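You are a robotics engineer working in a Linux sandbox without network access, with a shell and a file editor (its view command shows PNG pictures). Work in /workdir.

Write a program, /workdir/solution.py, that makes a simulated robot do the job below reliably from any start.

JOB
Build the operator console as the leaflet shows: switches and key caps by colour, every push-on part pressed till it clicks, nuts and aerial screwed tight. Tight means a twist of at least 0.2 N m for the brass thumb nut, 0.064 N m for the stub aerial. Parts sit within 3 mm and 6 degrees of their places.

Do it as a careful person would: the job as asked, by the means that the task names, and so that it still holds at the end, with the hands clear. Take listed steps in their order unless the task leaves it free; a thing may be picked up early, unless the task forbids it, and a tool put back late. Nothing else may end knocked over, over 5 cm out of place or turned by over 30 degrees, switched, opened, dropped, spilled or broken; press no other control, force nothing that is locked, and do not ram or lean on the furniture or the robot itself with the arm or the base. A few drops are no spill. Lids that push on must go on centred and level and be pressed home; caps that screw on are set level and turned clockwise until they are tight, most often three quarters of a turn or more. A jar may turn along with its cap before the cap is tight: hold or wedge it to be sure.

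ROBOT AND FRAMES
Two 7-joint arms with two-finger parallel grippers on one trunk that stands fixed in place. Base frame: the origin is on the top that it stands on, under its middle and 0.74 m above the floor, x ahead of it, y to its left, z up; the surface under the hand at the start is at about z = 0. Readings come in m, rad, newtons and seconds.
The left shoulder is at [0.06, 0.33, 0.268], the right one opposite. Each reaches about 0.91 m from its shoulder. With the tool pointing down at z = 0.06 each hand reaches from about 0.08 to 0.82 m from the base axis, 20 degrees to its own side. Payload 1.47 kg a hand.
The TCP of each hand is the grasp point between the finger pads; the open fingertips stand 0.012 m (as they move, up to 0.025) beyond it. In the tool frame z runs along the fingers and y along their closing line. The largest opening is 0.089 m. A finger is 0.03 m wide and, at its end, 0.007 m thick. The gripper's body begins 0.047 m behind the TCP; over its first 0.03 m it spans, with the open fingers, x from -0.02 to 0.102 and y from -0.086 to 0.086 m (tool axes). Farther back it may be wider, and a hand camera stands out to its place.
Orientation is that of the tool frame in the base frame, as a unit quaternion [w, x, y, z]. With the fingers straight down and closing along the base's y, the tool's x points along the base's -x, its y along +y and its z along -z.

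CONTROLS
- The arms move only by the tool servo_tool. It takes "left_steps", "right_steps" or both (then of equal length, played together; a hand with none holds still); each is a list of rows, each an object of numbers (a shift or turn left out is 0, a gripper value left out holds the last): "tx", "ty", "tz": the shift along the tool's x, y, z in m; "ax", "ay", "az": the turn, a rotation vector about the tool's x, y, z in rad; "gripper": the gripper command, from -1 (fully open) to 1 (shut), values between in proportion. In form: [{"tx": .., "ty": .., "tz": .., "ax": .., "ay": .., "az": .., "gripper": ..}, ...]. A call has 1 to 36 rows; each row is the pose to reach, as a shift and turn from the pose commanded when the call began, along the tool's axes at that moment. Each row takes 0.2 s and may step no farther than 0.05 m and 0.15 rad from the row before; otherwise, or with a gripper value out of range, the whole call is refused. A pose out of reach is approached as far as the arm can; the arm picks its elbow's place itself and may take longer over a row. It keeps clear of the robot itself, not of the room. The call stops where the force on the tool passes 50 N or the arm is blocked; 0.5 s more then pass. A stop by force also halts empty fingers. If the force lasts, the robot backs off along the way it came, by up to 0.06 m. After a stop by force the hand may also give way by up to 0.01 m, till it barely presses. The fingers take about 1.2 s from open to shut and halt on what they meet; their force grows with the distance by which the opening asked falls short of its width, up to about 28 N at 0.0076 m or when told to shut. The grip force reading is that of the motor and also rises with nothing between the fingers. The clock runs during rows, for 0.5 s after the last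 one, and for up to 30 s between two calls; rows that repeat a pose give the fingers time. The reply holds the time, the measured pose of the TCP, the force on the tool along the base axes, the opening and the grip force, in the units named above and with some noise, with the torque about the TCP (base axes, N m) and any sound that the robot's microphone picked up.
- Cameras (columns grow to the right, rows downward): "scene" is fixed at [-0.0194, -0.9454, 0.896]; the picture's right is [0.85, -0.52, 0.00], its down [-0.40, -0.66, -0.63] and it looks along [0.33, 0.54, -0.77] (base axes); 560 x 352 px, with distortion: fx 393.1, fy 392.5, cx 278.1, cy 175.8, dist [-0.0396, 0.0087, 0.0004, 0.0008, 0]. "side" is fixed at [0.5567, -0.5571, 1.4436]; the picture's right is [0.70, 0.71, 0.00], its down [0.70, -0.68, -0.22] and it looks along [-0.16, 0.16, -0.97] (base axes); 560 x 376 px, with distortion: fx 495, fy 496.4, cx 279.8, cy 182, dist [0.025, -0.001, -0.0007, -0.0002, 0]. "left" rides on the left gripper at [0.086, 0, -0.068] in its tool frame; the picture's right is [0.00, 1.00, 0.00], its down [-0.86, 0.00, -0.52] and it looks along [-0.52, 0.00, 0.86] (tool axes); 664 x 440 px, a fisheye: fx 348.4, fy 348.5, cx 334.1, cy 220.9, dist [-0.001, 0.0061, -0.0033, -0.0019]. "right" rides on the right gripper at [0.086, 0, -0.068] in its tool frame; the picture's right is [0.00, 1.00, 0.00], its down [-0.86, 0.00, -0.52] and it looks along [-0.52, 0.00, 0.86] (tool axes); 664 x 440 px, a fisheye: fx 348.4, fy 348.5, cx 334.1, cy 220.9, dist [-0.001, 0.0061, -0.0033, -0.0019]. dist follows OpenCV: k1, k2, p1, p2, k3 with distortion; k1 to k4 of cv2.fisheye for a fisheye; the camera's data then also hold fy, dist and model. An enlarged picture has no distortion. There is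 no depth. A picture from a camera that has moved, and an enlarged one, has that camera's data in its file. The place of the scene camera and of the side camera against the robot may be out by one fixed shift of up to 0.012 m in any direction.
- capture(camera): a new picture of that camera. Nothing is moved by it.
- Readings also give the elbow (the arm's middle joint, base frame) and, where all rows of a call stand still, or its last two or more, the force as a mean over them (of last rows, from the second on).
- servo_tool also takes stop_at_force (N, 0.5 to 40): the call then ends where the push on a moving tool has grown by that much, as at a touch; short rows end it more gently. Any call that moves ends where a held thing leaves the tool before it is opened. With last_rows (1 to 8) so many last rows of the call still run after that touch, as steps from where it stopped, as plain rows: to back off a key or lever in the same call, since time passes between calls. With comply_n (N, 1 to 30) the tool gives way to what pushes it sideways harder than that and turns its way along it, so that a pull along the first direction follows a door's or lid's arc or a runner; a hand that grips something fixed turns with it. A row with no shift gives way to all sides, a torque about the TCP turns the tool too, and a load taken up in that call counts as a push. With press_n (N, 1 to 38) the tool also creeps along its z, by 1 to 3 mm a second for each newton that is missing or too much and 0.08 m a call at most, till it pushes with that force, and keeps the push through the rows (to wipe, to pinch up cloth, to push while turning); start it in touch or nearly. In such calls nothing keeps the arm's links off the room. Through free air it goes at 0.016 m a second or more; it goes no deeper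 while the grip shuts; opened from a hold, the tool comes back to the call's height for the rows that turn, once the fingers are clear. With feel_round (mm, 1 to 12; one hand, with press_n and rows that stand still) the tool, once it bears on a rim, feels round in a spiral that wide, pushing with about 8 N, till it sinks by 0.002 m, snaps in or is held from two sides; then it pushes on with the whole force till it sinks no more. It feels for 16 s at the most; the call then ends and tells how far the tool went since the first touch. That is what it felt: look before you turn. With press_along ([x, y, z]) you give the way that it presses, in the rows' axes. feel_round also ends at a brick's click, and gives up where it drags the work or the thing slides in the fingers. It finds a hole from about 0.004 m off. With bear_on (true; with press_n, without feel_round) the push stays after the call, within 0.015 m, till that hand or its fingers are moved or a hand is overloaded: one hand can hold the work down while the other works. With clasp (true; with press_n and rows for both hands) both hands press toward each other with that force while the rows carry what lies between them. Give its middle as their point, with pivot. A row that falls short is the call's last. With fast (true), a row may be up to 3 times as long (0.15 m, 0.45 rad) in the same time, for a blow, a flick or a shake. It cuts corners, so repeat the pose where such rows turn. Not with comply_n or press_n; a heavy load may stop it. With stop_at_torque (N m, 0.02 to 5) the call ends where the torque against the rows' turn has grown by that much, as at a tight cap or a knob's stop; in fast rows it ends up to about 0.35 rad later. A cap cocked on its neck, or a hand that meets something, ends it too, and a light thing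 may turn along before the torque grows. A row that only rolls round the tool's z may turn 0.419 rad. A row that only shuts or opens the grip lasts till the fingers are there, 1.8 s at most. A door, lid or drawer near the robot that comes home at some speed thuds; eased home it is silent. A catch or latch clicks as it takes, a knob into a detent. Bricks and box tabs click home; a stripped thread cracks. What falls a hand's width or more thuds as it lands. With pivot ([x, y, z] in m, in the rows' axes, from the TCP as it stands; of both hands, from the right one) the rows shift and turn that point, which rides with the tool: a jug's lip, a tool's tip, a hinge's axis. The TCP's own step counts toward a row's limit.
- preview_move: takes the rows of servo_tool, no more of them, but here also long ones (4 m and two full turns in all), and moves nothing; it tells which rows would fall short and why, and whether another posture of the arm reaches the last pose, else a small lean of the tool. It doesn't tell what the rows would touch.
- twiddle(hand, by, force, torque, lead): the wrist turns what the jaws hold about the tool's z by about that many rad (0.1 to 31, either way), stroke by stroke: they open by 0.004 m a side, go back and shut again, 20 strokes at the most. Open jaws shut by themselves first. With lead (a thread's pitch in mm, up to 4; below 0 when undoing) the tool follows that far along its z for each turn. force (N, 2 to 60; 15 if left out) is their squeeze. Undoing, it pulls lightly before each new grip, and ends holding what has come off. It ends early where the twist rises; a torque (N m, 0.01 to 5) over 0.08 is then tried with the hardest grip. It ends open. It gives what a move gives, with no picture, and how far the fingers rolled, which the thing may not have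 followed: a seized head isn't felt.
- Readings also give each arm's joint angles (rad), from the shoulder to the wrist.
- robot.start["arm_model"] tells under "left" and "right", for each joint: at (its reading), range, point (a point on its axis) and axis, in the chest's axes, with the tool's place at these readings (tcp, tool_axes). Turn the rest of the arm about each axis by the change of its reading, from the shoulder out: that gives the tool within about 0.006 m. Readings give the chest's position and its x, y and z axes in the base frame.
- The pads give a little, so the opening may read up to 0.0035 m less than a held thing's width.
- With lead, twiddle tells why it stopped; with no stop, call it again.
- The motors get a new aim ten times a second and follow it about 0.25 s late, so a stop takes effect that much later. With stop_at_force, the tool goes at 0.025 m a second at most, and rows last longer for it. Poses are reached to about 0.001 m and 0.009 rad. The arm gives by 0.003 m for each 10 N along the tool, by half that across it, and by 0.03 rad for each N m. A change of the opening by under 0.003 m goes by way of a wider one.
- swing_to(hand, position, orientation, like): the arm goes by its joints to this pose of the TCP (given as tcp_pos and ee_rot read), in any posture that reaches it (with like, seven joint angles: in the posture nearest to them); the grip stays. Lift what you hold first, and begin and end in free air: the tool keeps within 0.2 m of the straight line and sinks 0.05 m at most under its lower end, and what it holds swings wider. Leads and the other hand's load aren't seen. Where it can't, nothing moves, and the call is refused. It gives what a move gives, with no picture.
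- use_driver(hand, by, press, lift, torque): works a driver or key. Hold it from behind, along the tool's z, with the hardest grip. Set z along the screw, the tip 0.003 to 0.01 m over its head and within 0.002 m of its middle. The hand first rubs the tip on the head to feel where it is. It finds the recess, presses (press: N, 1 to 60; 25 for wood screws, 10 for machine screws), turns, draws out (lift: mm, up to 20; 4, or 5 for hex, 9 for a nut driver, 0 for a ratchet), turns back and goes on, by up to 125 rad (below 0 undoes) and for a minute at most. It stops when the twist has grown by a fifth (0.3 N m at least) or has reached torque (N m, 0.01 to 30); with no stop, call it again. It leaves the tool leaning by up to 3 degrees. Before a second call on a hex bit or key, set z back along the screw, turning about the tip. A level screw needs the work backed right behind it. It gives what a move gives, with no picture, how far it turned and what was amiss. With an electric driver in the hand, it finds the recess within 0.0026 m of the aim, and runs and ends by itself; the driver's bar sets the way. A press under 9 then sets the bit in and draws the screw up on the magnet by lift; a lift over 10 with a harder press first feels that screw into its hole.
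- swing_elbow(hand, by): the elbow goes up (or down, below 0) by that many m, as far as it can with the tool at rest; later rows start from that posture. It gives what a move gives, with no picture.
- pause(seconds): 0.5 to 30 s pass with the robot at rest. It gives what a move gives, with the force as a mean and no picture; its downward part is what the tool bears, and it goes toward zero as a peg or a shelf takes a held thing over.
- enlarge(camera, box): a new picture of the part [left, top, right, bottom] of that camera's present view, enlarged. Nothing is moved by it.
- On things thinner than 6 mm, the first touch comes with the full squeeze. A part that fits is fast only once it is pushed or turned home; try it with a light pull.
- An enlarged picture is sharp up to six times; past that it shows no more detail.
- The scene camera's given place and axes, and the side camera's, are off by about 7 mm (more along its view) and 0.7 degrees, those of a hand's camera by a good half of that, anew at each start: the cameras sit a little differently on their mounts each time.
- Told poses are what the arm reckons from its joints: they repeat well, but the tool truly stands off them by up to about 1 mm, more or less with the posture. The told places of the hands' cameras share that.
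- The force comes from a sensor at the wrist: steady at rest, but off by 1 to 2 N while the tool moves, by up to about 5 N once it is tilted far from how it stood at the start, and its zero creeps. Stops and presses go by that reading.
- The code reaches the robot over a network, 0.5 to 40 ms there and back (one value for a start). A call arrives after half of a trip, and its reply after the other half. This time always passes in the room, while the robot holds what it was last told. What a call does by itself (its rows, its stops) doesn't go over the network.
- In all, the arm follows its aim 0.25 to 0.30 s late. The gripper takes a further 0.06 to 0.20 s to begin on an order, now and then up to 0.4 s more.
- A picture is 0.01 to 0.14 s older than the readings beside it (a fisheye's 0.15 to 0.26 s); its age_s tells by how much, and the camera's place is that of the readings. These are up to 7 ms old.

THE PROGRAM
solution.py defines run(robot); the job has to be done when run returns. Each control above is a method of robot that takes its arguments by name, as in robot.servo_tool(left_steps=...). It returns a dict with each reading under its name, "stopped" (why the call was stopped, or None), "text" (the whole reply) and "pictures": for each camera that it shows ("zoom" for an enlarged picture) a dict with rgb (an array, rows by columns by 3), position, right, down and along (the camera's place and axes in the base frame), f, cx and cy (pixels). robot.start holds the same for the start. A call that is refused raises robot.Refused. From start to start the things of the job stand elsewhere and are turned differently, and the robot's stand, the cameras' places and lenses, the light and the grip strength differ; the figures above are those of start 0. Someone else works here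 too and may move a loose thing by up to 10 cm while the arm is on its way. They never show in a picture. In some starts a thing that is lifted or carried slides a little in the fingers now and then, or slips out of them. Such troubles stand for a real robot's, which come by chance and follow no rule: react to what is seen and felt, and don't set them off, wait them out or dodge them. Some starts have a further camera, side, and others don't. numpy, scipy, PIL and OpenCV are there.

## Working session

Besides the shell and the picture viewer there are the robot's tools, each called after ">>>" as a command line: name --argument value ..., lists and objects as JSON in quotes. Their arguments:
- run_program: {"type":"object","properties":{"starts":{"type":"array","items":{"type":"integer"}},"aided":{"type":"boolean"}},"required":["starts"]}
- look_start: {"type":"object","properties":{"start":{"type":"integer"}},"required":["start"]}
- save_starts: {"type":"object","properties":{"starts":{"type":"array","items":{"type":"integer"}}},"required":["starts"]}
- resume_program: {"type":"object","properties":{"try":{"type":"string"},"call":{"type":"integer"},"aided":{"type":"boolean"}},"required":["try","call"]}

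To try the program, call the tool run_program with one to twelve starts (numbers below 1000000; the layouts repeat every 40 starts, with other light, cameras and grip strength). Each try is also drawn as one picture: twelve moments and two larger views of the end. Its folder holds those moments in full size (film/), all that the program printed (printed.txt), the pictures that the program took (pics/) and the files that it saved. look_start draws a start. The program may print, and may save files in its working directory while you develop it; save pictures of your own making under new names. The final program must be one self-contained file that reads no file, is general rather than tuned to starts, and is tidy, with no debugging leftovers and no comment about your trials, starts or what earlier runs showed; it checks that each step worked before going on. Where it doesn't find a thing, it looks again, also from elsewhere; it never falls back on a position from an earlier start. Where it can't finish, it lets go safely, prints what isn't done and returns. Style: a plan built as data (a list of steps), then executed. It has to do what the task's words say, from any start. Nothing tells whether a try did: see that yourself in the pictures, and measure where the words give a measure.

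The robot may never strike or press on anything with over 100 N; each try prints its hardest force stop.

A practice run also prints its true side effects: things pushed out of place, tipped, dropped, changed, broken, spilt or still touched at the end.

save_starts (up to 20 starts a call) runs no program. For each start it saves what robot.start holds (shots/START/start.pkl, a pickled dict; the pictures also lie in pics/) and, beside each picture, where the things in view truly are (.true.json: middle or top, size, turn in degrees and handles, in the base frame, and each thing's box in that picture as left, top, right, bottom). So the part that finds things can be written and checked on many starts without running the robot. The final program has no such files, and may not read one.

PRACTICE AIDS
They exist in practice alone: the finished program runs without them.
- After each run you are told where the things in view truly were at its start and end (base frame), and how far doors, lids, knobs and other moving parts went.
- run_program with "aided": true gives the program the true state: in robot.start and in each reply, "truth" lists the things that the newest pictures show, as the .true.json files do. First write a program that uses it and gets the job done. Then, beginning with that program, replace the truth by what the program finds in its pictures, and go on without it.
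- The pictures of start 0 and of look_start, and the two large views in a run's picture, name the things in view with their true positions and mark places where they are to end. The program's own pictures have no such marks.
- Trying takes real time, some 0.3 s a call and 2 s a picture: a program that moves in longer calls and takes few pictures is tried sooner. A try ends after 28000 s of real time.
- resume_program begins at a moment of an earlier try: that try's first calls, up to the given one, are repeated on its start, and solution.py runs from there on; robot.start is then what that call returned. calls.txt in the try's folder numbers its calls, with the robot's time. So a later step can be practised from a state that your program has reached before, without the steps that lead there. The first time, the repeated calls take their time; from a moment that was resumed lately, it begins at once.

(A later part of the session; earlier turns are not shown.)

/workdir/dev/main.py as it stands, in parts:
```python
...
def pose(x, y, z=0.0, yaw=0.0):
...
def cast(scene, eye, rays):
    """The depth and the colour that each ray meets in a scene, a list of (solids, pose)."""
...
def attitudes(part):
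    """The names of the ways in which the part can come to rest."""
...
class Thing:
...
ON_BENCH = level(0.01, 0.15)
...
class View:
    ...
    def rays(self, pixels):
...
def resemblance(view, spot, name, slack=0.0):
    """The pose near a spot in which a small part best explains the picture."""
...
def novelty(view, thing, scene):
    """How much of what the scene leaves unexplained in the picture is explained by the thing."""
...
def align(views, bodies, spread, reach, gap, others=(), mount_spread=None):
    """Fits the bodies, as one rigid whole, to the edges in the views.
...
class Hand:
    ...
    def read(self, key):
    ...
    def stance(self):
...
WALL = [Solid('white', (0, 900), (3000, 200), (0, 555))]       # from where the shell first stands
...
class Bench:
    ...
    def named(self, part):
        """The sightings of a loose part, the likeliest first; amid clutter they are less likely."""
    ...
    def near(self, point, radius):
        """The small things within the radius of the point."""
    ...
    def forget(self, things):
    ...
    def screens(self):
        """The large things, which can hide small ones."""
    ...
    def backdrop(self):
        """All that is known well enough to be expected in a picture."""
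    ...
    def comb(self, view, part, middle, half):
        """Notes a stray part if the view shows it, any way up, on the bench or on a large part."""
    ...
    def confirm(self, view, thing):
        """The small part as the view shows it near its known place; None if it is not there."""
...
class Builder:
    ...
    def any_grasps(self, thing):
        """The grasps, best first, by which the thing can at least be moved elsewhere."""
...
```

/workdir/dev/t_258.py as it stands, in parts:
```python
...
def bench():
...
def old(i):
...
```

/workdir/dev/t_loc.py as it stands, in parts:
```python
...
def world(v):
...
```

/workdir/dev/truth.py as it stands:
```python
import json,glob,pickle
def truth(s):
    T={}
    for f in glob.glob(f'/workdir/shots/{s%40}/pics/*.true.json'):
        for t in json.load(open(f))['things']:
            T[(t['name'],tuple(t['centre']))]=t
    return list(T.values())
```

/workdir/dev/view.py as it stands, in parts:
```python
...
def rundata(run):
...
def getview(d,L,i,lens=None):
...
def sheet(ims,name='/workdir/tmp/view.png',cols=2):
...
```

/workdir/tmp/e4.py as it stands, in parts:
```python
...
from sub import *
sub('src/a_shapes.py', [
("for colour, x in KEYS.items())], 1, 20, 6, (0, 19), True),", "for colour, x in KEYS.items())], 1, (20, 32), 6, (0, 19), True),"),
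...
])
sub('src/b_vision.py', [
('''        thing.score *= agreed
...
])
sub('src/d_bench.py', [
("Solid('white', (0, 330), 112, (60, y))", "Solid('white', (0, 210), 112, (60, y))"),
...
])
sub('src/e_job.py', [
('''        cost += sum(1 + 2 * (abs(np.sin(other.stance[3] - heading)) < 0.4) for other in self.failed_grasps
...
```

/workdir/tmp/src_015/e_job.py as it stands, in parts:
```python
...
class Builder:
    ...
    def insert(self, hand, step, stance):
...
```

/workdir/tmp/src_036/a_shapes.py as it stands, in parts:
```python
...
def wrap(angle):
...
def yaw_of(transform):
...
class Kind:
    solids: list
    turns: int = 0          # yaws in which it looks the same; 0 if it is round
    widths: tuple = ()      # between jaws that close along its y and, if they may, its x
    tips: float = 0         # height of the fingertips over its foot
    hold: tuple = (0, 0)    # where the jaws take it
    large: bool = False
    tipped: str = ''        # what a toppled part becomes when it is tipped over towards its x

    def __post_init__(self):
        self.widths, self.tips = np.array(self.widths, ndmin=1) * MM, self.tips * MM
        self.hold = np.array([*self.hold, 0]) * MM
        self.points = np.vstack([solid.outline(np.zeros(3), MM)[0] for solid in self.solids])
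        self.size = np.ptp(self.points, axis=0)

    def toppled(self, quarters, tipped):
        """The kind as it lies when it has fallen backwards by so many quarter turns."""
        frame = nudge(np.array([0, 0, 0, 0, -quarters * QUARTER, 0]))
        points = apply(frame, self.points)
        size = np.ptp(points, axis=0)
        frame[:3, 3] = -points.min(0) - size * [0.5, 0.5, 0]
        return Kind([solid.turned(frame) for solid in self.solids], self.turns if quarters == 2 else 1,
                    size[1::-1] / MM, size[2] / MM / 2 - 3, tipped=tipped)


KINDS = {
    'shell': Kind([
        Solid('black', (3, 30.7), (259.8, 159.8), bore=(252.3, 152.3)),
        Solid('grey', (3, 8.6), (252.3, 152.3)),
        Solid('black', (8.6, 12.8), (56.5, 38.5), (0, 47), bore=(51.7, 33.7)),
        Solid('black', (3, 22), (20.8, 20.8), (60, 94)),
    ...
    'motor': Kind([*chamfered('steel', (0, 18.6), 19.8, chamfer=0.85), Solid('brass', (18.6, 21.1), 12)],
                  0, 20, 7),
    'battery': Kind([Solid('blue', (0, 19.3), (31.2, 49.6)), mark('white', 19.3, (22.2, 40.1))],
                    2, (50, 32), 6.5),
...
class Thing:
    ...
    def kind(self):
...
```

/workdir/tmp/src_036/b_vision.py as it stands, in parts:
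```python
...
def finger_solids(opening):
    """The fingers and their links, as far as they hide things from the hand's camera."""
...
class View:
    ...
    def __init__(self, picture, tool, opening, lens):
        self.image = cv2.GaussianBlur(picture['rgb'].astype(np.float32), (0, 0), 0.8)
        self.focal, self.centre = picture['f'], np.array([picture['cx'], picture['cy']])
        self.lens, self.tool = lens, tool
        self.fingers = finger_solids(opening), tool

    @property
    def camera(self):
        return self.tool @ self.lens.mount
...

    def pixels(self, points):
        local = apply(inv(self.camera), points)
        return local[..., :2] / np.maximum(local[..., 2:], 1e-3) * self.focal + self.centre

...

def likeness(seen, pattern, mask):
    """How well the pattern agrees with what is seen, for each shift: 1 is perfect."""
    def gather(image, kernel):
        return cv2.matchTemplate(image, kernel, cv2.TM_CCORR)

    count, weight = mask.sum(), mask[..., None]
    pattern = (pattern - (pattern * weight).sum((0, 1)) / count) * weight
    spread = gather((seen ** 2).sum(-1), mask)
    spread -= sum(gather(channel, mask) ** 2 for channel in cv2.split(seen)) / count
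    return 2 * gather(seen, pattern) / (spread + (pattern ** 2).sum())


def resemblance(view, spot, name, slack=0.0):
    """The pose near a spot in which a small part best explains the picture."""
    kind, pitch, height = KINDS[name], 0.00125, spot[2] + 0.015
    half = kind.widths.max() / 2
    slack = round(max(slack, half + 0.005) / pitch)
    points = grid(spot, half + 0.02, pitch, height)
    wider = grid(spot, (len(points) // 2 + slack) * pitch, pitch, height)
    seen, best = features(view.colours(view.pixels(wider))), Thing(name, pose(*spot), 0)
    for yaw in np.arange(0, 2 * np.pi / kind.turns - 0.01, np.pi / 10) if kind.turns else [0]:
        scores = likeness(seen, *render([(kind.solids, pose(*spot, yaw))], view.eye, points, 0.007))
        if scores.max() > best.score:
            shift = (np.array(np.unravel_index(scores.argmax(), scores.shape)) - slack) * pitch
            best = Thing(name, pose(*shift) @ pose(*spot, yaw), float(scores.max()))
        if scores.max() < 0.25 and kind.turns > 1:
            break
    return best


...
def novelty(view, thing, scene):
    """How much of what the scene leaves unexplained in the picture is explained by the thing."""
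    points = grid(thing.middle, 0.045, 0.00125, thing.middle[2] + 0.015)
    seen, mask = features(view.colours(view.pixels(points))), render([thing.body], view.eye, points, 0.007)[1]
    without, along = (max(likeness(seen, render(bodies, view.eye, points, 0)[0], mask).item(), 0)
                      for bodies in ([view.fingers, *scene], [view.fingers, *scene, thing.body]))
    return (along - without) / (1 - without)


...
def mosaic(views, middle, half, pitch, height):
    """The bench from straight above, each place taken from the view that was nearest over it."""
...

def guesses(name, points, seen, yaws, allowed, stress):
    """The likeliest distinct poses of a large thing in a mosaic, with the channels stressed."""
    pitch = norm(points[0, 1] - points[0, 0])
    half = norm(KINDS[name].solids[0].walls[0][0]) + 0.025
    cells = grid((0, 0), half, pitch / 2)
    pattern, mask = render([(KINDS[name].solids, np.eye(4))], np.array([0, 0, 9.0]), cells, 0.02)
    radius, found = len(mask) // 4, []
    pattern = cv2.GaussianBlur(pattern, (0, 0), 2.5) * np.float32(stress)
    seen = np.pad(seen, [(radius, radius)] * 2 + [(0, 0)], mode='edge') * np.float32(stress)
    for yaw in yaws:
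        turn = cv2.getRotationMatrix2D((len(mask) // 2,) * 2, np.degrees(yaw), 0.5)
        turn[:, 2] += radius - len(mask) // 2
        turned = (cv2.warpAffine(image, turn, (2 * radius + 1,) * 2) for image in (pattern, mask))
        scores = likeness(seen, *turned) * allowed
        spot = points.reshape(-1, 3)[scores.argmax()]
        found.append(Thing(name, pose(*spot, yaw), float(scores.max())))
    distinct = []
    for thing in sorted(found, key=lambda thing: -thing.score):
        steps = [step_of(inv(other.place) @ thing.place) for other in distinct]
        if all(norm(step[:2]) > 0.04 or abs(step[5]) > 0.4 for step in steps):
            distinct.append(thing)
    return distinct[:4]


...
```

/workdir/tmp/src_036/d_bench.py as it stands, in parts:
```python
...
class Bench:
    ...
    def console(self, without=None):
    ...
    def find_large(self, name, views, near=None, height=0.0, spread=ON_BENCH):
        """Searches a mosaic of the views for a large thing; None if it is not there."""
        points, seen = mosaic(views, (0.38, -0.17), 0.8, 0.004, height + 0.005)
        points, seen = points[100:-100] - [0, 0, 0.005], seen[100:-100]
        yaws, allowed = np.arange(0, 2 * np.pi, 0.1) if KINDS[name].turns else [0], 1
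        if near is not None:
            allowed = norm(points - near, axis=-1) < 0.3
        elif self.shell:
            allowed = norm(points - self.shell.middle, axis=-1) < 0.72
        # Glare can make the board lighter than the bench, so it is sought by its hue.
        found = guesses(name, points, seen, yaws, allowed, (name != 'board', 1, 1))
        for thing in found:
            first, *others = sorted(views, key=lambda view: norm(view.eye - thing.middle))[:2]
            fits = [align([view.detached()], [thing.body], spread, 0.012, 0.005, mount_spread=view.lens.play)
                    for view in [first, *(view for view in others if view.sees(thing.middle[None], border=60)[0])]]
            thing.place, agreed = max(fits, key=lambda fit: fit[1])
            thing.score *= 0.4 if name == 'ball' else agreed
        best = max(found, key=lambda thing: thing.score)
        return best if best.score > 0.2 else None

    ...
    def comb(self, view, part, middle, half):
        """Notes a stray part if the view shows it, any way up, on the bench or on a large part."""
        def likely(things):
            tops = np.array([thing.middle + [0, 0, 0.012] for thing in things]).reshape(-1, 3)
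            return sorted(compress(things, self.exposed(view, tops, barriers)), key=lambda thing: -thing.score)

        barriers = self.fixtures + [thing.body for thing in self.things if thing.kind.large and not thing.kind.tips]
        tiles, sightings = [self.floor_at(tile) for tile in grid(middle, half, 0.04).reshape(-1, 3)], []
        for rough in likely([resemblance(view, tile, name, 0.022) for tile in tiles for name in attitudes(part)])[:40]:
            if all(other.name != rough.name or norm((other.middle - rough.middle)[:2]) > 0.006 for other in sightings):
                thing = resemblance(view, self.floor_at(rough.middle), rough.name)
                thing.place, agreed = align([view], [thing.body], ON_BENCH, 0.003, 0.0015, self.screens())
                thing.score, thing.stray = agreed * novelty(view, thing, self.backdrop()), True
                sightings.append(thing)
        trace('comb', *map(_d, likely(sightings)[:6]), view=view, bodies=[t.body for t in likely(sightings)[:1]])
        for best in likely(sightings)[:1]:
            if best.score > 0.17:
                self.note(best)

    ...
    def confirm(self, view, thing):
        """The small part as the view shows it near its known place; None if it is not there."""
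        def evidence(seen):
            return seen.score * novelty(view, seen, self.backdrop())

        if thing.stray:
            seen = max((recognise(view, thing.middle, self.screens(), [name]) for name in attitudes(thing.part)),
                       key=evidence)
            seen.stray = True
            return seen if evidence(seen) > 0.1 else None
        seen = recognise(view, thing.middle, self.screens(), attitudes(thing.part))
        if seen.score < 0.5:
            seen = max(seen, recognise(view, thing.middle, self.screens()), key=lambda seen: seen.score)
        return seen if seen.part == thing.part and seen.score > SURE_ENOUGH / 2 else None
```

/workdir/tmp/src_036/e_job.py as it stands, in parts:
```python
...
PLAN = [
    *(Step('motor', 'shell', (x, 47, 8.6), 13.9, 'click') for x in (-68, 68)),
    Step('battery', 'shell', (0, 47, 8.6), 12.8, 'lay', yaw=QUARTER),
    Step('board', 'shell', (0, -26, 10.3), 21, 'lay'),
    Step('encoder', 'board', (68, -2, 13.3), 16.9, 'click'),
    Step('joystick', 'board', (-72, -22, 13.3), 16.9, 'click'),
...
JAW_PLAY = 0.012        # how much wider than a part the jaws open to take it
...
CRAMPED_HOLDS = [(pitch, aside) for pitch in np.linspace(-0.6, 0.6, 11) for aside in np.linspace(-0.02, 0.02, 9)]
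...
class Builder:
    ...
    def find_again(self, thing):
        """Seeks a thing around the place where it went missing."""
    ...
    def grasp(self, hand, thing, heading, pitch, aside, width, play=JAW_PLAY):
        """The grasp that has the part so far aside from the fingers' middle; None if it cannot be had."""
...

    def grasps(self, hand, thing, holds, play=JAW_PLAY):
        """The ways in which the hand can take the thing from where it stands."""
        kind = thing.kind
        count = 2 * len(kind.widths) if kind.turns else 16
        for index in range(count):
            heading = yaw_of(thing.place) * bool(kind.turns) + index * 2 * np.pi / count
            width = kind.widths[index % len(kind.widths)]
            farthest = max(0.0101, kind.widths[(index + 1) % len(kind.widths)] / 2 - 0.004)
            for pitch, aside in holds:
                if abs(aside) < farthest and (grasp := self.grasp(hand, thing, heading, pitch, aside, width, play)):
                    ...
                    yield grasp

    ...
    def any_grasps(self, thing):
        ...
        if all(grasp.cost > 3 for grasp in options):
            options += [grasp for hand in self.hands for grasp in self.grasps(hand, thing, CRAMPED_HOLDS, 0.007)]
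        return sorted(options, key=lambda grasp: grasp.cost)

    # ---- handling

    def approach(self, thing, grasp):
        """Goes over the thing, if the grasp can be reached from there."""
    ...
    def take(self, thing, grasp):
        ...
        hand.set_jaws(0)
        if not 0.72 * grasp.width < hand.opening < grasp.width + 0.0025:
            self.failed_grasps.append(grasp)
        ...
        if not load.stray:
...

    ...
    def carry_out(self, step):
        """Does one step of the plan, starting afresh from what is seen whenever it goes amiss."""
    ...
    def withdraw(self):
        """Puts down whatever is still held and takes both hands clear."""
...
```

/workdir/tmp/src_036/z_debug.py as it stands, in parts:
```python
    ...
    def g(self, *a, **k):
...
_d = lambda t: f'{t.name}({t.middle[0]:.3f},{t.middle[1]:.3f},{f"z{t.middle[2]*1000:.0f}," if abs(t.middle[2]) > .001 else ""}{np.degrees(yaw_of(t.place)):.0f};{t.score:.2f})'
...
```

```bash
cd /workdir/dev; cat > t_258g.py <<'E'
from t_258 import *
class R:
    start={f'{h}_{k}':v for h in('left','right') for k,v in dict(tcp_pos=[.3,0,.3],ee_rot=[0,0,1,0],gripper_width=.08).items()}
    def capture(s,camera): return dict(pictures={camera:{}})
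B=Builder(R()); B.bench=bench()
for y,yaw in ((0.0215,25),(0.0215,0),(0.0215,90),(0.026,45),(0.035,25)):
    t=Thing('lying motor',pose(0.255,y,0.0086,np.radians(yaw)),stray=True); B.bench.things.append(t); t0=time.time()
    G=B.any_grasps(t); print(y,yaw,len(G),[(g.hand.name,g.stance.round(3).tolist(),round(g.cost,1),g.play) for g in G[:2]],f'{time.time()-t0:.1f}s'); B.bench.forget([t])
E
OMP_NUM_THREADS=1 python3 t_258g.py
```

```text
0.0215 25 0 [] 1.0s
0.0215 0 24 [('left', [0.255, 0.031, 0.04, 1.571, 0.0], np.float64(4.0), 0.007), ('left', [0.255, 0.029, 0.04, 1.571, 0.12], np.float64(4.0), 0.007)] 1.2s
0.0215 90 24 [('right', [0.255, 0.032, 0.04, 4.712, 0.0], np.float64(3.9), 0.007), ('right', [0.255, 0.032, 0.039, 4.712, -0.24], np.float64(4.0), 0.007)] 1.2s
0.026 45 0 [] 1.0s
0.035 25 20 [('left', [0.255, 0.035, 0.04, 2.007, 0.0], np.float64(3.5), 0.007), ('right', [0.255, 0.035, 0.04, 5.149, 0.0], np.float64(3.6), 0.007)] 1.1s
```

```bash
cd /workdir/dev; cat > t_258b.py <<'E'
from t_258 import *
def bare(self, scene):
    other, (height, width) = copy(self), self.image.shape[:2]
    pixels = np.stack(np.meshgrid(np.arange(0.5, width, 2), np.arange(0.5, height, 2)), -1)
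    expected = cast(scene, self.eye, self.rays(pixels.reshape(-1, 2)))[1].reshape(*pixels.shape[:2], 3)
    expected = cv2.resize(cv2.GaussianBlur(expected, (0, 0), 0.6), (width, height))
    other.image = (self.image + 0.13 * self.lens.grey * (1 - expected) / 1.13) / (expected + 0.13) * 1.13
    other.image = other.image.astype(np.float32)
    return other
ims=[]
for i in (214,219,235,253,266,328):
    v=old(i); b=bench(); t=time.time(); w=bare(v,b.backdrop()); print(i,f'{time.time()-t:.1f}s')
    for n in attitudes('motor'):
        r=resemblance(w,P,n); s=r.score; r.place,a=align([v],[r.body],ON_BENCH,0.003,0.0015,b.screens())
        print('   ',main._d(r),f'agreed {a:.2f} nov {novelty(v,r,b.backdrop()):.2f}')
    r=Thing('lying motor',pose(*P,np.radians(25))); r.place,a=align([v],[r.body],ON_BENCH,0.003,0.0015,b.screens()); print('    TRUE',main._d(r),f'agreed {a:.2f} nov {novelty(v,r,b.backdrop()):.2f}')
    ims.append(Image.fromarray(np.clip(w.image*1.3,0,255).astype(np.uint8)).resize((420,420)))
sheet(ims,cols=3)
E
OMP_NUM_THREADS=1 python3 t_258b.py
```

```text
214 1.3s
    motor(0.255,0.024,z9,0;0.13) agreed 0.26 nov -0.12
    lying motor(0.256,0.024,z9,-173;0.34) agreed 0.33 nov 0.15
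    upturned motor(0.254,0.025,z9,0;0.29) agreed 0.39 nov 0.12
    TRUE lying motor(0.255,0.022,z9,27;1.00) agreed 0.60 nov 0.10
219 1.2s
    motor(0.256,0.023,z9,0;0.28) agreed 0.23 nov -0.34
    lying motor(0.255,0.021,z9,52;0.54) agreed 0.45 nov 0.04
    upturned motor(0.256,0.024,z9,-0;0.61) agreed 0.33 nov -0.49
    TRUE lying motor(0.255,0.021,z9,25;1.00) agreed 0.52 nov -0.17
235 1.1s
    motor(0.257,0.024,z9,0;0.19) agreed 0.31 nov -0.33
    lying motor(0.255,0.022,z9,25;0.43) agreed 0.51 nov 0.14
    upturned motor(0.256,0.022,z9,0;0.26) agreed 0.69 nov -0.16
    TRUE lying motor(0.255,0.022,z9,25;1.00) agreed 0.52 nov 0.14
253 1.5s
    motor(0.256,0.022,z9,-0;0.25) agreed 0.32 nov -0.67
    lying motor(0.254,0.022,z9,25;0.53) agreed 0.64 nov 0.26
    upturned motor(0.253,0.027,z9,0;0.52) agreed 0.36 nov 0.30
    TRUE lying motor(0.255,0.020,z9,25;1.00) agreed 0.62 nov -0.27
266 1.2s
    motor(0.270,0.029,z9,-0;0.24) agreed 0.13 nov -1.27
    lying motor(0.271,0.026,z9,76;0.42) agreed 0.28 nov -0.72
    upturned motor(0.270,0.026,z9,0;0.34) agreed 0.11 nov -0.55
    TRUE lying motor(0.254,0.021,z9,27;1.00) agreed 0.59 nov -0.13
328 1.3s
    motor(0.255,0.024,z9,0;0.15) agreed 0.30 nov -0.01
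    lying motor(0.257,0.023,z9,-153;0.32) agreed 0.56 nov 0.15
    upturned motor(0.254,0.025,z9,0;0.28) agreed 0.30 nov 0.15
    TRUE lying motor(0.255,0.022,z9,27;1.00) agreed 0.73 nov 0.15
```

View /workdir/tmp/view.png

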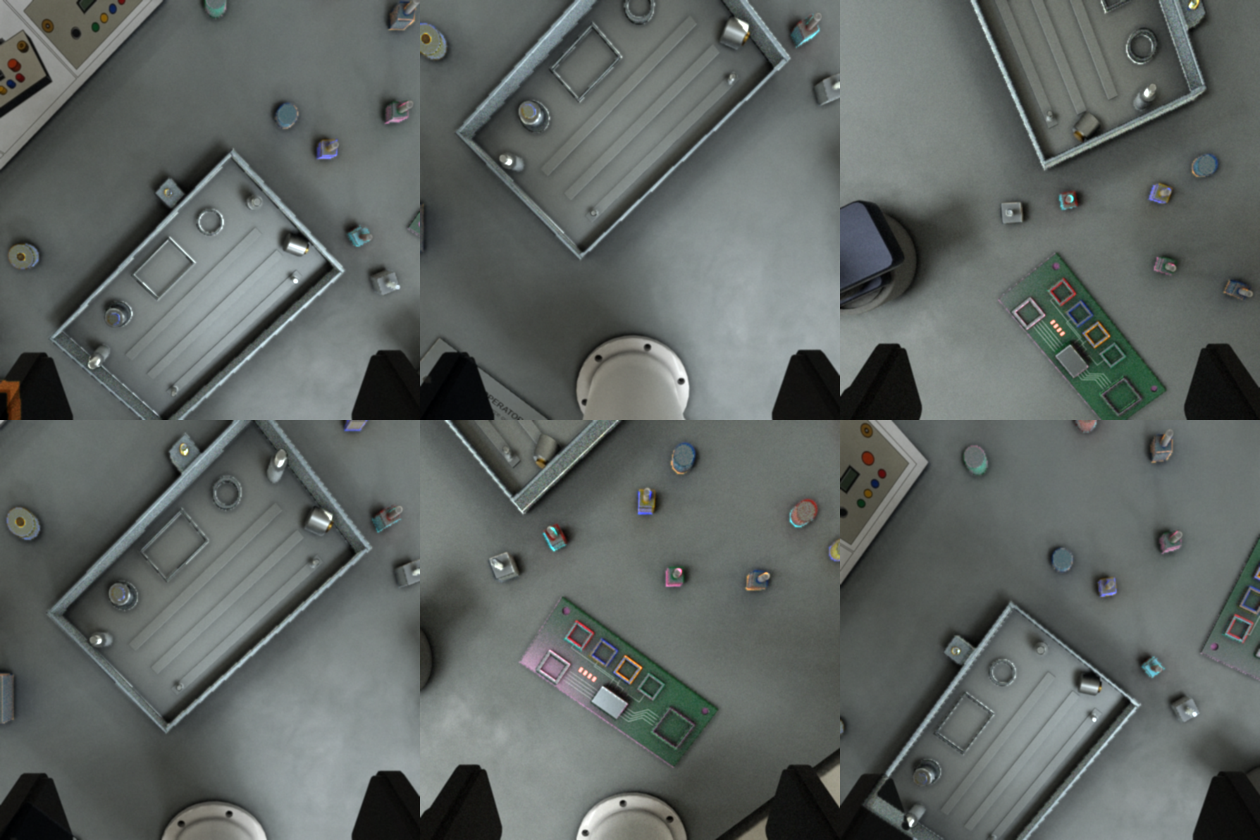

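```bash
cd /workdir/dev; cat > t_258c.py <<'E'
from t_258 import *
F=main.features
for k in map(float,sys.argv[1:]):
  main.features=lambda c: F(c)*np.float32([k,1,1])
  print('k',k)
  for i in (214,219,235,253,266,328):
    v=old(i); b=bench(); O=[]; main.trace=lambda *a,**kw: O.append(a[1:]); b.comb(v,'motor',v.point,0.15)
    r=Thing('lying motor',pose(*P,np.radians(25))); r.place,a=align([v],[r.body],ON_BENCH,0.003,0.0015,b.screens())
    print(i,*O[0][:3],f'| true: res {resemblance(v,P,"lying motor").score:.2f} agreed {a:.2f} nov {novelty(v,r,bench().backdrop()):.2f}',flush=True)
E
export OMP_NUM_THREADS=1; python3 t_258c.py 0.3 > ../tmp/a.txt & python3 t_258c.py 0.12 > ../tmp/b.txt; wait; cat ../tmp/a.txt ../tmp/b.txt; grep -c "comb .*motor(" ../runs/0[23]*/log.txt | grep -v ":0"
```

```text
k 0.3
214 upturned motor(0.164,-0.019,z0,-0;0.13) lying motor(0.163,-0.017,z-0,-12;0.09) lying motor(0.255,0.022,z9,25;0.08) | true: res 0.30 agreed 0.60 nov 0.14
219 lying motor(0.253,0.024,z9,24;0.43) upturned motor(0.254,0.027,z9,-0;0.07) motor(0.329,0.204,z14,0;0.04) | true: res 0.37 agreed 0.52 nov 0.10
235 lying motor(0.255,0.022,z9,25;0.31) upturned motor(0.244,0.040,z9,0;0.02) upturned motor(0.160,-0.020,z0,0;0.00) | true: res 0.65 agreed 0.52 nov 0.58
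253 lying motor(0.254,0.022,z9,25;0.24) upturned motor(0.253,0.027,z9,-0;0.07) motor(0.330,0.203,z14,0;0.06) | true: res 0.34 agreed 0.62 nov -0.03
266 upturned motor(0.162,-0.024,z0,0;0.11) lying motor(0.251,0.027,z9,75;0.08) lying motor(0.250,0.028,z9,91;0.05) | true: res 0.50 agreed 0.59 nov 0.21
328 lying motor(0.255,0.022,z9,27;0.18) upturned motor(0.165,-0.021,z0,0;0.09) lying motor(0.163,-0.018,z-0,-21;0.05) | true: res 0.37 agreed 0.73 nov 0.25
../runs/022_start37/log.txt:5
../runs/022_start58/log.txt:1
../runs/024_start110/log.txt:1
../runs/024_start112/log.txt:2
../runs/031_start88/log.txt:4
../runs/031_start93/log.txt:94
../runs/032_start93/log.txt:78
../runs/034_start160/log.txt:1
../runs/034_start163/log.txt:5
../runs/035_start232/log.txt:1Traceback (most recent call last):
  File "/workdir/dev/t_258c.py", line 2, in <module>
    F=main.features
      ^^^^^^^^^^^^^
AttributeError: module 'main' has no attribute 'features'
```

```bash
cd /workdir; cat dev/sub.py; python3 - <<'E'
def sub(p,old,new):
    s=open(p).read(); assert s.count(old)==1,(p,old,s.count(old)); open(p,'w').write(s.replace(old,new))
A,B,D,J='src/a_shapes.py','src/b_vision.py','src/d_bench.py','src/e_job.py'
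sub(A,"""    tipped: str = ''        # what a toppled part becomes when it is tipped over towards its x
""","""    tipped: str = ''        # what a toppled part becomes when it is tipped over towards its x
    lightness: float = 1    # how much that counts, beside hue, when the part has fallen and is sought
""")
sub(A,"""                  0, 20, 7),
    'battery'""","""                  0, 20, 7, lightness=0.25),
    'battery'""")
sub(B,"""        self.fingers = finger_solids(opening), tool

""","""        self.fingers = finger_solids(opening), tool
        self.lightness = 1      # how much that counts beside hue

""")
sub(B,"""    def pixels(self, points):""","""    def seeking(self, part):
        \"\"\"A copy that stresses what the part shows by, wherever it has fallen.\"\"\"
        other = copy(self)
        other.lightness = KINDS[part].lightness
        return other

    def pixels(self, points):""")
sub(B,"""def likeness(seen, pattern, mask):""","""def likeness(seen, pattern, mask, lightness):""")
sub(B,"""    count, weight = mask.sum(), mask[..., None]
""","""    seen, pattern = (image * np.float32([lightness, 1, 1]) for image in (seen, pattern))
    count, weight = mask.sum(), mask[..., None]
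""")
sub(B,"""view.eye, points, 0.007))
        if scores""","""view.eye, points, 0.007), view.lightness)
        if scores""")
sub(B,"""0)[0], mask).item(), 0)""","""0)[0], mask, view.lightness).item(), 0)""")
sub(B,"""def guesses(name, points, seen, yaws, allowed, stress):
    \"\"\"The likeliest distinct poses of a large thing in a mosaic, with the channels stressed.\"\"\"""","""def guesses(name, points, seen, yaws, allowed, lightness):
    \"\"\"The likeliest distinct poses of a large thing in a mosaic.\"\"\"""")
sub(B,"""(0, 0), 2.5) * np.float32(stress)""","""(0, 0), 2.5)""")
sub(B,"""mode='edge') * np.float32(stress)""","""mode='edge')""")
sub(B,"""likeness(seen, *turned) * allowed""","""likeness(seen, *turned, lightness) * allowed""")
sub(D,"""allowed, (name != 'board', 1, 1))""","""allowed, 0 if name == 'board' else 1)""")
sub(D,"""        barriers = self.fixtures + [thing.body for thing in self.things if thing.kind.large and not""","""        view = view.seeking(part)
        barriers = self.fixtures + [thing.body for thing in self.things if thing.kind.large and not""")
sub(D,"""        if thing.stray:
            seen = max(""","""        if thing.stray:
            view = view.seeking(thing.part)
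            seen = max(""")
E
grep -n "likeness(" src/*.py; for r in 022_start37 022_start58 024_start110 024_start112 031_start88 034_start160 034_start163 035_start232 032_start93; do echo "== $r"; grep -E "comb .*motor\(|measured .*motor|set down .*motor" runs/$r/log.txt | head -9 | sed -E 's/(comb [^)]*\)).* (v[0-9]+)$/\1 \2/' | cut -c1-110; done
```

```text
def sub(path, pairs):
    path='/workdir/'+path; s=open(path).read()
    for a,b in pairs:
        assert s.count(a)==1,(path,s.count(a),a)
        s=s.replace(a,b)
    open(path,'w').write(s)
def cut(path, start, end, new):
    path='/workdir/'+path; s=open(path).read()
    assert s.count(start)==1,(path,s.count(start),start)
    a=s.index(start); b=s.index(end,a+1) if end else len(s)
    open(path,'w').write(s[:a]+new+s[b:])
src/b_vision.py:116:def likeness(seen, pattern, mask, lightness):
src/b_vision.py:138:        scores = likeness(seen, *render([(kind.solids, pose(*spot, yaw))], view.eye, points, 0.007), view.lightness)
src/b_vision.py:162:    without, along = (max(likeness(seen, render(bodies, view.eye, points, 0)[0], mask, view.lightness).item(), 0)
src/b_vision.py:203:        scores = likeness(seen, *turned, lightness) * allowed
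== 022_start37
[187/376] measured motor(0.516,-0.290,0;0.39) moved [0.1, 0.6] v21
[213/425] comb upturned motor(0.437,-0.275,z22,-0;0.26) v23
[227/452] comb upturned motor(0.550,-0.119,-0;0.19) v24
[241/478] comb upturned motor(0.569,-0.430,0;0.23) v25
[255/506] comb upturned motor(0.559,-0.430,-0;0.16) v26
[270/534] comb upturned motor(0.464,-0.247,-0;0.10) v27
[284/553] measured motor(0.462,-0.248,0;0.60) moved [-0.0, -0.3] v28
[317/616] measured motor(0.101,-0.160,0;0.45) moved [-0.4, -0.6] v32
[339/652] set down motor(0.120,-0.094,-113;1.00)
== 022_start58
[182/383] measured motor(0.469,0.311,-0;0.51) moved [0.3, 0.9] v21
[217/446] measured motor(0.429,0.162,-0;0.47) moved [-0.6, -0.1] v25
[264/517] comb motor(0.400,0.114,0;0.66) v27
[279/537] measured motor(0.400,0.113,-0;0.50) moved [-0.3, -0.5] v28
== 024_start110
[178/377] measured motor(0.187,-0.289,0;0.61) moved [-0.4, -0.1] v21
[197/413] set down motor(0.210,-0.135,-157;1.00)
[201/422] measured motor(0.213,-0.134,0;0.56) moved [3.5, 0.6] v23
[237/488] measured motor(0.531,-0.086,-0;0.56) moved [-0.2, -0.4] v27
[255/524] comb motor(0.485,-0.018,0;0.59) v29
[270/541] measured motor(0.485,-0.018,-0;0.55) moved [0.1, -0.4] v30
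== 024_start112
[179/399] measured motor(0.420,-0.127,0;0.54) moved [0.5, -0.0] v21
[204/451] comb upturned motor(0.435,-0.114,0;0.46) v23
[228/490] measured lying motor(0.440,-0.117,-142;0.26) moved [5.1, -2.9] v24
[242/512] measured motor(0.442,-0.376,0;0.58) moved [0.0, -0.2] v25
[264/546] set down motor(0.420,-0.384,135;1.00)
[266/552] measured motor(0.421,-0.385,0;0.51) moved [1.1, -0.7] v27
[306/617] measured upturned motor(0.439,-0.117,-0;0.29) moved [-0.5, -0.0] v31
[325/643] set down upturned motor(0.420,-0.115,135;1.00)
[328/649] measured upturned motor(0.420,-0.116,-0;0.24) moved [-0.1, -0.7] v32
== 031_start88
[162/231] measured motor(0.404,0.020,-0;0.38) moved [1.5, -0.4] v20
[194/302] comb lying motor(0.079,-0.385,20;0.37) v24
[206/322] comb lying motor(0.581,-0.421,-17;0.23) v25
[218/341] comb lying motor(0.084,-0.274,75;0.14) v26
[229/361] comb motor(0.352,0.026,-0;0.45) v27
[270/409] measured motor(0.352,0.025,-0;0.53) moved [0.6, -0.9] v34
== 034_start160
[171/354] measured motor(0.421,-0.129,0;0.40) moved [-0.9, 0.2] v21
[207/397] measured motor(0.486,-0.370,-0;0.43) moved [-0.3, -0.3] v25
[228/428] comb motor(0.484,-0.281,0;0.48) v27
[244/441] measured motor(0.484,-0.282,-0;0.62) moved [-0.0, -0.7] v28
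== 034_start163
[185/358] measured motor(0.500,-0.116,-0;0.60) moved [-0.3, -1.2] v22
[199/373] measured motor(0.488,-0.012,-0;0.54) moved [-0.8, 0.8] v23
[204/381] measured motor(0.489,-0.012,0;0.53) moved [0.5, -0.4] v24
[260/453] comb motor(0.472,-0.035,0;0.11) v29
[286/493] comb motor(0.473,-0.036,-0;0.19) v30
[309/522] comb lying motor(0.474,-0.038,-12;0.16) v31
[322/543] comb upturned motor(0.196,-0.305,0;0.03) v32
[347/580] comb motor(0.473,-0.036,0;0.13) v33
[365/595] measured motor(0.472,-0.035,-0;0.62) moved [0.2, -0.7] v34
== 035_start232
[173/277] measured motor(0.420,-0.128,0;0.52) moved [-0.3, 0.5] v21
[200/304] measured motor(0.443,-0.377,0;0.50) moved [-0.3, -0.2] v22
[239/364] comb motor(0.362,-0.070,-0;0.59) v27
[255/380] measured motor(0.362,-0.070,-0;0.44) moved [-0.1, -0.5] v28
== 032_start93
[250/249] comb upturned motor(0.377,-0.215,z9,0;0.01) v0
[266/277] comb lying motor(0.373,-0.229,z9,-99;0.28) v1
[283/304] comb lying motor(0.375,-0.235,z9,151;0.14) v2
[299/332] comb upturned motor(0.195,-0.436,z3,-0;0.04) v3
[316/359] comb upturned motor(0.499,-0.075,0;0.05) v4
[339/392] comb upturned motor(0.382,-0.212,z9,-0;0.14) v6
[356/418] comb lying motor(0.373,-0.229,z9,-105;0.17) v7
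[372/441] comb lying motor(0.375,-0.235,z9,150;0.12) v8
[388/466] comb lying motor(0.052,-0.255,109;0.08) v9
```

```bash
cd /workdir/dev; export OMP_NUM_THREADS=1; python3 -c "import load"; sed -i 's|^open(./workdir/dev/main.py.,.w.).write(src)|if open("/workdir/dev/main.py").read()!=src: open("/workdir/dev/main.py","w").write(src)|' load.py
cat > t_k.py <<'E'
from t_258 import *
C=[('022_start37',[23,27]),('022_start58',[27]),('024_start110',[29]),('024_start112',[23]),('031_start88',[24,25,26,27]),('034_start160',[27]),('034_start163',[29,30,31,33]),('035_start232',[27]),('032_start93',[0,1,2,6,7,8])]
K=[('022_start37',28,(.462,-.248,0)),('022_start58',28,(.4,.113,0)),('024_start110',30,(.485,-.018,0)),('024_start112',24,(.44,-.117,0)),('024_start112',31,(.439,-.117,0)),('024_start112',32,(.42,-.116,0)),('031_start88',34,(.352,.025,0)),('034_start160',28,(.484,-.282,0)),('034_start163',34,(.472,-.035,0)),('035_start232',28,(.362,-.07,0)),('032_start93',5,(.373,-.229,.0086))]
k=float(sys.argv[1]); KINDS['motor'].lightness=k
for r,ids in C:
    d,L=rundata(r)
    for i in ids:
        v=getview(d,L,i); b=world(v); b.fixtures[1:]=[(WALL,b.shell.place)]; b.forget([t for t in b.named('motor') if t.stray])
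        O=[]; main.trace=lambda *a,**kw: O.append(a[1:]); b.comb(v,'motor',v.rec['point'],0.15); print(r[4:],i,*O[0][:2],flush=True)
for r,i,p in K:
    d,L=rundata(r); v=getview(d,L,i); b=world(v); b.forget(b.near(np.array(p),0.015))
    s=b.confirm(v,Thing('motor',pose(*p),0.3,True)); print('confirm',r[4:],i,s and (main._d(s),round(s.score*novelty(v.seeking('motor'),s,b.backdrop()),2)),flush=True)
E
python3 t_k.py 1 > ../tmp/a.txt 2>&1 & python3 t_k.py 0.3 > ../tmp/b.txt 2>&1; wait; paste -d'\n' ../tmp/a.txt ../tmp/b.txt | sed 's/ motor/M/g' | cut -c1-130; grep -E "truly|measured|lying" ../runs/033_start93/log.txt | head -8 | cut -c1-150
```

```text
start37 23 upturnedM(0.463,-0.249,z-0,0;0.09) lyingM(0.464,-0.249,z0,163;0.07)
start37 23 lyingM(0.449,-0.244,z0,164;0.05) lyingM(0.449,-0.244,z0,164;0.05)
start37 27 upturnedM(0.466,-0.247,z0,-0;0.12) upturnedM(0.466,-0.247,z0,-0;0.12)
start37 27 upturnedM(0.464,-0.247,z-0,0;0.06) lyingM(0.448,-0.248,z-0,166;0.04)
start58 27M(0.400,0.114,z0,-0;0.66) upturnedM(0.400,0.115,z-0,-0;0.26)
start58 27M(0.400,0.114,z0,-0;0.82) lyingM(0.394,0.106,z-0,-121;0.10)
start110 29M(0.485,-0.018,z-0,0;0.59) upturnedM(0.486,-0.019,z-0,-0;0.20)
start110 29M(0.485,-0.018,z-0,-0;0.70) lyingM(0.477,-0.008,z0,130;0.23)
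start112 23 upturnedM(0.435,-0.114,z-0,0;0.46) lyingM(0.438,-0.115,z0,-140;0.23)
start112 23 lyingM(0.438,-0.114,z-0,-135;0.36) upturnedM(0.435,-0.114,z-0,0;0.30)
start88 24 upturnedM(0.381,-0.347,z9,-0;0.09) upturnedM(0.212,-0.251,z0,-0;0.05)
start88 24M(0.380,-0.348,z14,0;0.05) upturnedM(0.212,-0.251,z0,-0;0.04)
start88 25 lyingM(0.369,-0.553,z0,-108;0.00) upturnedM(0.369,-0.551,z0,-0;-0.01)
start88 25 upturnedM(0.428,-0.286,z-0,0;0.01) upturnedM(0.369,-0.551,z0,-0;-0.01)
start88 26 upturnedM(0.187,-0.231,z3,0;0.04) upturnedM(0.187,-0.231,z3,0;0.04)
start88 26 upturnedM(0.187,-0.231,z3,-0;0.02) upturnedM(0.187,-0.231,z3,0;0.02)
start88 27M(0.352,0.026,z-0,-0;0.45) upturnedM(0.354,0.024,z0,-0;0.19)
start88 27M(0.352,0.026,z-0,-0;0.56) upturnedM(0.354,0.024,z0,-0;0.08)
start160 27M(0.484,-0.281,z-0,0;0.48) upturnedM(0.484,-0.283,z-0,-0;0.27)
start160 27M(0.484,-0.281,z-0,0;0.57)M(0.484,-0.281,z-0,-0;0.57)
start163 29M(0.472,-0.035,z-0,0;0.11) lyingM(0.394,-0.252,z-0,-110;-0.01)
start163 29M(0.472,-0.035,z-0,0;0.25)M(0.384,-0.048,z14,-0;0.05)
start163 30M(0.473,-0.036,z-0,-0;0.19) upturnedM(0.335,0.155,z3,0;0.19)
start163 30M(0.473,-0.036,z-0,-0;0.30) upturnedM(0.335,0.155,z3,0;0.16)
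start163 31 lyingM(0.474,-0.038,z-0,-12;0.16)M(0.473,-0.036,z0,-0;0.08)
start163 31 upturnedM(0.553,-0.300,z-0,0;0.02) upturnedM(0.556,-0.328,z-0,0;0.02)
start163 33M(0.473,-0.036,z0,0;0.13)M(0.473,-0.036,z0,0;0.13)
start163 33M(0.473,-0.036,z0,0;0.17)M(0.473,-0.036,z0,0;0.17)
start232 27M(0.362,-0.070,z0,-0;0.59) upturnedM(0.363,-0.070,z-0,-0;0.25)
start232 27M(0.362,-0.070,z0,0;0.74) lyingM(0.351,-0.062,z0,147;0.19)
start93 0 upturnedM(0.377,-0.215,z9,0;0.01) upturnedM(0.442,-0.298,z0,0;-0.00)
start93 0 upturnedM(0.377,-0.216,z9,0;0.02) lyingM(0.377,-0.232,z9,152;0.01)
start93 1 lyingM(0.373,-0.229,z9,-99;0.28) upturnedM(0.372,-0.231,z9,0;0.22)
start93 1 lyingM(0.373,-0.229,z9,-99;0.25)M(0.381,-0.147,z14,-0;0.21)
start93 2 lyingM(0.375,-0.235,z9,151;0.14) upturnedM(0.357,-0.334,z9,-0;0.06)
start93 2 upturnedM(0.357,-0.334,z9,-0;0.05) lyingM(0.379,-0.235,z9,133;0.05)
start93 6 upturnedM(0.382,-0.212,z9,-0;0.14) upturnedM(0.312,-0.076,z-0,0;-0.03)
start93 6 upturnedM(0.381,-0.212,z9,-0;0.11) upturnedM(0.425,-0.087,z0,-0;-0.01)
start93 7 lyingM(0.373,-0.229,z9,-105;0.17) upturnedM(0.372,-0.229,z9,0;0.14)
start93 7 lyingM(0.373,-0.229,z9,-105;0.17) upturnedM(0.369,-0.229,z9,0;0.14)
start93 8 lyingM(0.375,-0.235,z9,150;0.12) upturnedM(0.513,-0.538,z-0,-0;0.07)
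start93 8 lyingM(0.379,-0.234,z9,138;0.03) upturnedM(0.394,-0.223,z9,-0;0.03)
confirm start37 28 ('motor(0.462,-0.248,z-0,-0;0.60)', np.float64(0.42))
confirm start37 28 ('motor(0.462,-0.248,z-0,-0;0.78)', np.float64(0.72))
confirm start58 28 ('motor(0.400,0.113,z-0,0;0.50)', np.float64(0.3))
confirm start58 28 ('motor(0.400,0.113,z-0,0;0.71)', np.float64(0.63))
confirm start110 30 ('motor(0.485,-0.018,z-0,-0;0.56)', np.float64(0.38))
confirm start110 30 ('motor(0.485,-0.018,z-0,-0;0.73)', np.float64(0.66))
confirm start112 24 ('upturnedM(0.439,-0.117,z0,-0;0.24)', np.float64(0.15))
confirm start112 24 ('lyingM(0.440,-0.117,z0,-142;0.24)', np.float64(0.12))
confirm start112 31 ('upturnedM(0.439,-0.117,z0,-0;0.29)', np.float64(0.17))
confirm start112 31 ('lyingM(0.439,-0.115,z0,-132;0.30)', np.float64(0.2))
confirm start112 32 ('upturnedM(0.420,-0.115,z0,0;0.27)', np.float64(0.15))
confirm start112 32 ('lyingM(0.417,-0.112,z0,-135;0.41)', np.float64(0.24))
confirm start88 34 ('motor(0.352,0.025,z-0,-0;0.53)', np.float64(0.35))
confirm start88 34 ('motor(0.352,0.025,z-0,-0;0.72)', np.float64(0.64))
confirm start160 28 ('motor(0.484,-0.282,z0,-0;0.61)', np.float64(0.48))
confirm start160 28 ('motor(0.484,-0.282,z0,-0;0.71)', np.float64(0.67))
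confirm start163 34 ('motor(0.472,-0.035,z-0,-0;0.60)', np.float64(0.45))
confirm start163 34 ('motor(0.472,-0.035,z-0,-0;0.74)', np.float64(0.69))
confirm start232 28 ('motor(0.362,-0.070,z-0,-0;0.43)', np.float64(0.32))
confirm start232 28 ('motor(0.362,-0.070,z-0,-0;0.55)', np.float64(0.51))
confirm start93 5 None
confirm start93 5 None
[259/21] measured lying motor(0.373,-0.229,z9,-99;0.28) moved [0.0, 0.0] v0
[279/46] set down lying motor(0.480,-0.215,-99;1.00)
[296/69] measured lying motor(0.480,-0.223,-98;0.38) moved [0.2, -7.9] v1
[329/121] measured motor(0.416,-0.031,-0;0.42) moved [-4.0, 4.2] v2
```

```bash
cd /workdir; python3 - <<'E'
import sys; sys.path.insert(0,'dev')
from sub import sub
sub('src/a_shapes.py',[("lightness=0.25","lightness=0.3")])
sub('src/d_bench.py',[("""        tiles, sightings = [""","""        barriers += [body for body, fitted in zip(self.console(), self.fitted) if fitted.name == part]
        tiles, sightings = [""")])
sub('src/e_job.py',[
("""    def grasps(self, hand, thing, holds, play=JAW_PLAY):
        \"\"\"The ways in which the hand can take the thing from where it stands.\"\"\"""",
"""    def grasps(self, hand, thing, holds, play=JAW_PLAY, skew=0.0):
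        \"\"\"The ways in which the hand can take the thing, with the jaws turned off its sides by the skew.\"\"\""""),
("""index * 2 * np.pi / count
            width = kind.widths[index % len(kind.widths)]
            farthest = max(0.0101, kind.widths[(index + 1) % len(kind.widths)] / 2 - 0.004)
""","""index * 2 * np.pi / count + skew
            across, along = kind.widths.take([index, index + 1], mode='wrap')
            width, farthest = across * np.cos(skew) + along * abs(np.sin(skew)), max(0.0101, along / 2 - 0.004)
"""),
("""CRAMPED_HOLDS, 0.007)]
""","""CRAMPED_HOLDS, 0.007)]
        if not options and thing.kind.turns and not thing.kind.large:
            # One that lies askew against a wall of the shell is taken square to the wall.
            skew = wrap(4 * (yaw_of(self.bench.shell.place) - yaw_of(thing.place))) / 4
            options = [grasp for hand in self.hands for grasp in self.grasps(hand, thing, CRAMPED_HOLDS, 0.007, skew)]
"""),
("""if not 0.72 * grasp.width < hand.opening""","""if not 0.72 * min(grasp.width, thing.kind.widths.max()) < hand.opening"""),
])
E
cd dev; OMP_NUM_THREADS=1 python3 t_258g.py | cut -c1-200; cat > ../tmp/e258.py <<'E'
def exp(B, robot, k):
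    _STATE['n']=1900-420
    B.bench.forget(B.bench.named('motor'))
    B.find_again(Thing('motor', pose(.335,.06)))
    for s in PLAN[1:3]: B.carry_out(s)
    B.withdraw()
E
python3 mkexp.py 037_start258 1 ../tmp/e258.py
```

```text
0.0215 25 0 [] 1.9s
0.0215 0 24 [('left', [0.255, 0.031, 0.04, 1.571, 0.0], np.float64(4.0), 0.007), ('left', [0.255, 0.029, 0.04, 1.571, 0.12], np.float64(4.0), 0.007)] 1.1s
0.0215 90 24 [('right', [0.255, 0.032, 0.04, 4.712, 0.0], np.float64(3.9), 0.007), ('right', [0.255, 0.032, 0.039, 4.712, -0.24], np.float64(4.0), 0.007)] 1.1s
0.026 45 0 [] 1.8s
0.035 25 20 [('left', [0.255, 0.035, 0.04, 2.007, 0.0], np.float64(3.5), 0.007), ('right', [0.255, 0.035, 0.04, 5.149, 0.0], np.float64(3.6), 0.007)] 0.9s
snapshot call 168
```

>>> resume_program --try "036_start258" --call 183 --aided false

```text
start 258: the program ran to its end; ended at 1247 s after 423 calls; force stops 0; side effects: none; picture: runs/038_start258/film.png
truly, at the start (base frame, m): battery pack middle [0.353, 0.375, 0.01], turned 131.0 degrees; circuit board middle [0.169, -0.182, 0.009], turned 104.0 degrees; face plate middle [0.113, 0.511, 0.009], turned -175.0 degrees; rumble motor middle [0.47, 0.311, 0.011], turned -101.0 degrees; brass thumb nut middle [0.509, 0.436, 0.008], turned 167.0 degrees; rumble motor middle [0.431, 0.161, 0.011], turned 88.0 degrees; brass thumb nut middle [0.441, 0.226, 0.008], turned -52.0 degrees; joystick module middle [0.427, 0.332, 0.018], turned 86.0 degrees; joystick grip middle [0.56, -0.164, 0.019], turned 134.0 degrees; encoder module middle [0.158, -0.02, 0.017], turned -21.0 degrees; speed knob middle [0.498, -0.137, 0.008], turned 127.0 degrees; green key switch middle [0.28, -0.133, 0.016], turned -128.0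 degrees; green key cap middle [0.468, -0.076, 0.007], turned 135.0 degrees; yellow key switch middle [0.301, -0.064, 0.016], turned 48.0 degrees; yellow key cap middle [0.422, -0.218, 0.007], turned -29.0 degrees; blue key switch middle [0.34, -0.189, 0.016], turned 43.0 degrees
truly, at the end (base frame, m): battery pack middle [0.353, 0.375, 0.01], turned 131.0 degrees; circuit board middle [0.169, -0.182, 0.009], turned 104.0 degrees; face plate middle [0.113, 0.511, 0.009], turned -175.0 degrees; rumble motor middle [0.255, 0.021, 0.018], turned -64.0 degrees; brass thumb nut middle [0.509, 0.436, 0.008], turned 167.0 degrees; rumble motor middle [0.332, 0.203, 0.019], turned 133.0 degrees; brass thumb nut middle [0.441, 0.226, 0.008], turned -52.0 degrees; joystick module middle [0.427, 0.332, 0.018], turned 86.0 degrees; joystick grip middle [0.56, -0.164, 0.019], turned 134.0 degrees; encoder module middle [0.158, -0.02, 0.017], turned -21.0 degrees; speed knob middle [0.498, -0.137, 0.008], turned 127.0 degrees; green key switch middle [0.28, -0.133, 0.016], turned -128.0 degrees; green key cap middle [0.468, -0.076, 0.007], turned 135.0 degrees; yellow key switch middle [0.301, -0.064, 0.016], turned 48.0 degrees; yellow key cap middle [0.422, -0.218, 0.007], turned -29.0 degrees; blue key switch middle [0.34, -0.189, 0.016], turned 43.0 degrees
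motor: no good hold on the motor was found
motor: no good hold on the motor was found
motor: no good hold on the motor was found
motor: no good hold on the motor was found
om
    view = self.observe(thing.middle, 0.24)
  File "solution.py", line 1924, in g
    try: r = f(self, *a, **k)
             ~^^^^^^^^^^^^^^^
  File "solution.py", line 1325, in observe
    return hand.look(point, 0.52 * distance)
           ~~~~~~~~~^^^^^^^^^^^^^^^^^^^^^^^^
  File "solution.py", line 1917, in _look2
    v = _look(self, point, radius); p = _STATE['zoom']; i = len(_VIEWS); cv2.imwrite(f'v/{i}.png', p['rgb'][:, :, ::-1])
  File "solution.py", line 937, in look
    picture = self.robot.enlarge(camera=self.name, box=box)['pictures']['zoom']
              ~~~~~~~~~~~~~~~~~~^^^^^^^^^^^^^^^^^^^^^^^^^^^
  File "solution.py", line 1942, in f
    if _STATE.get('n', 0) > 1900 and not _STATE.get('cap'): _STATE['cap'] = 1; raise Impasse('call cap')
                                                                               ^^^^^^^^^^^^^^^^^^^^^^^^^
<run_path>.Impasse: call cap
```

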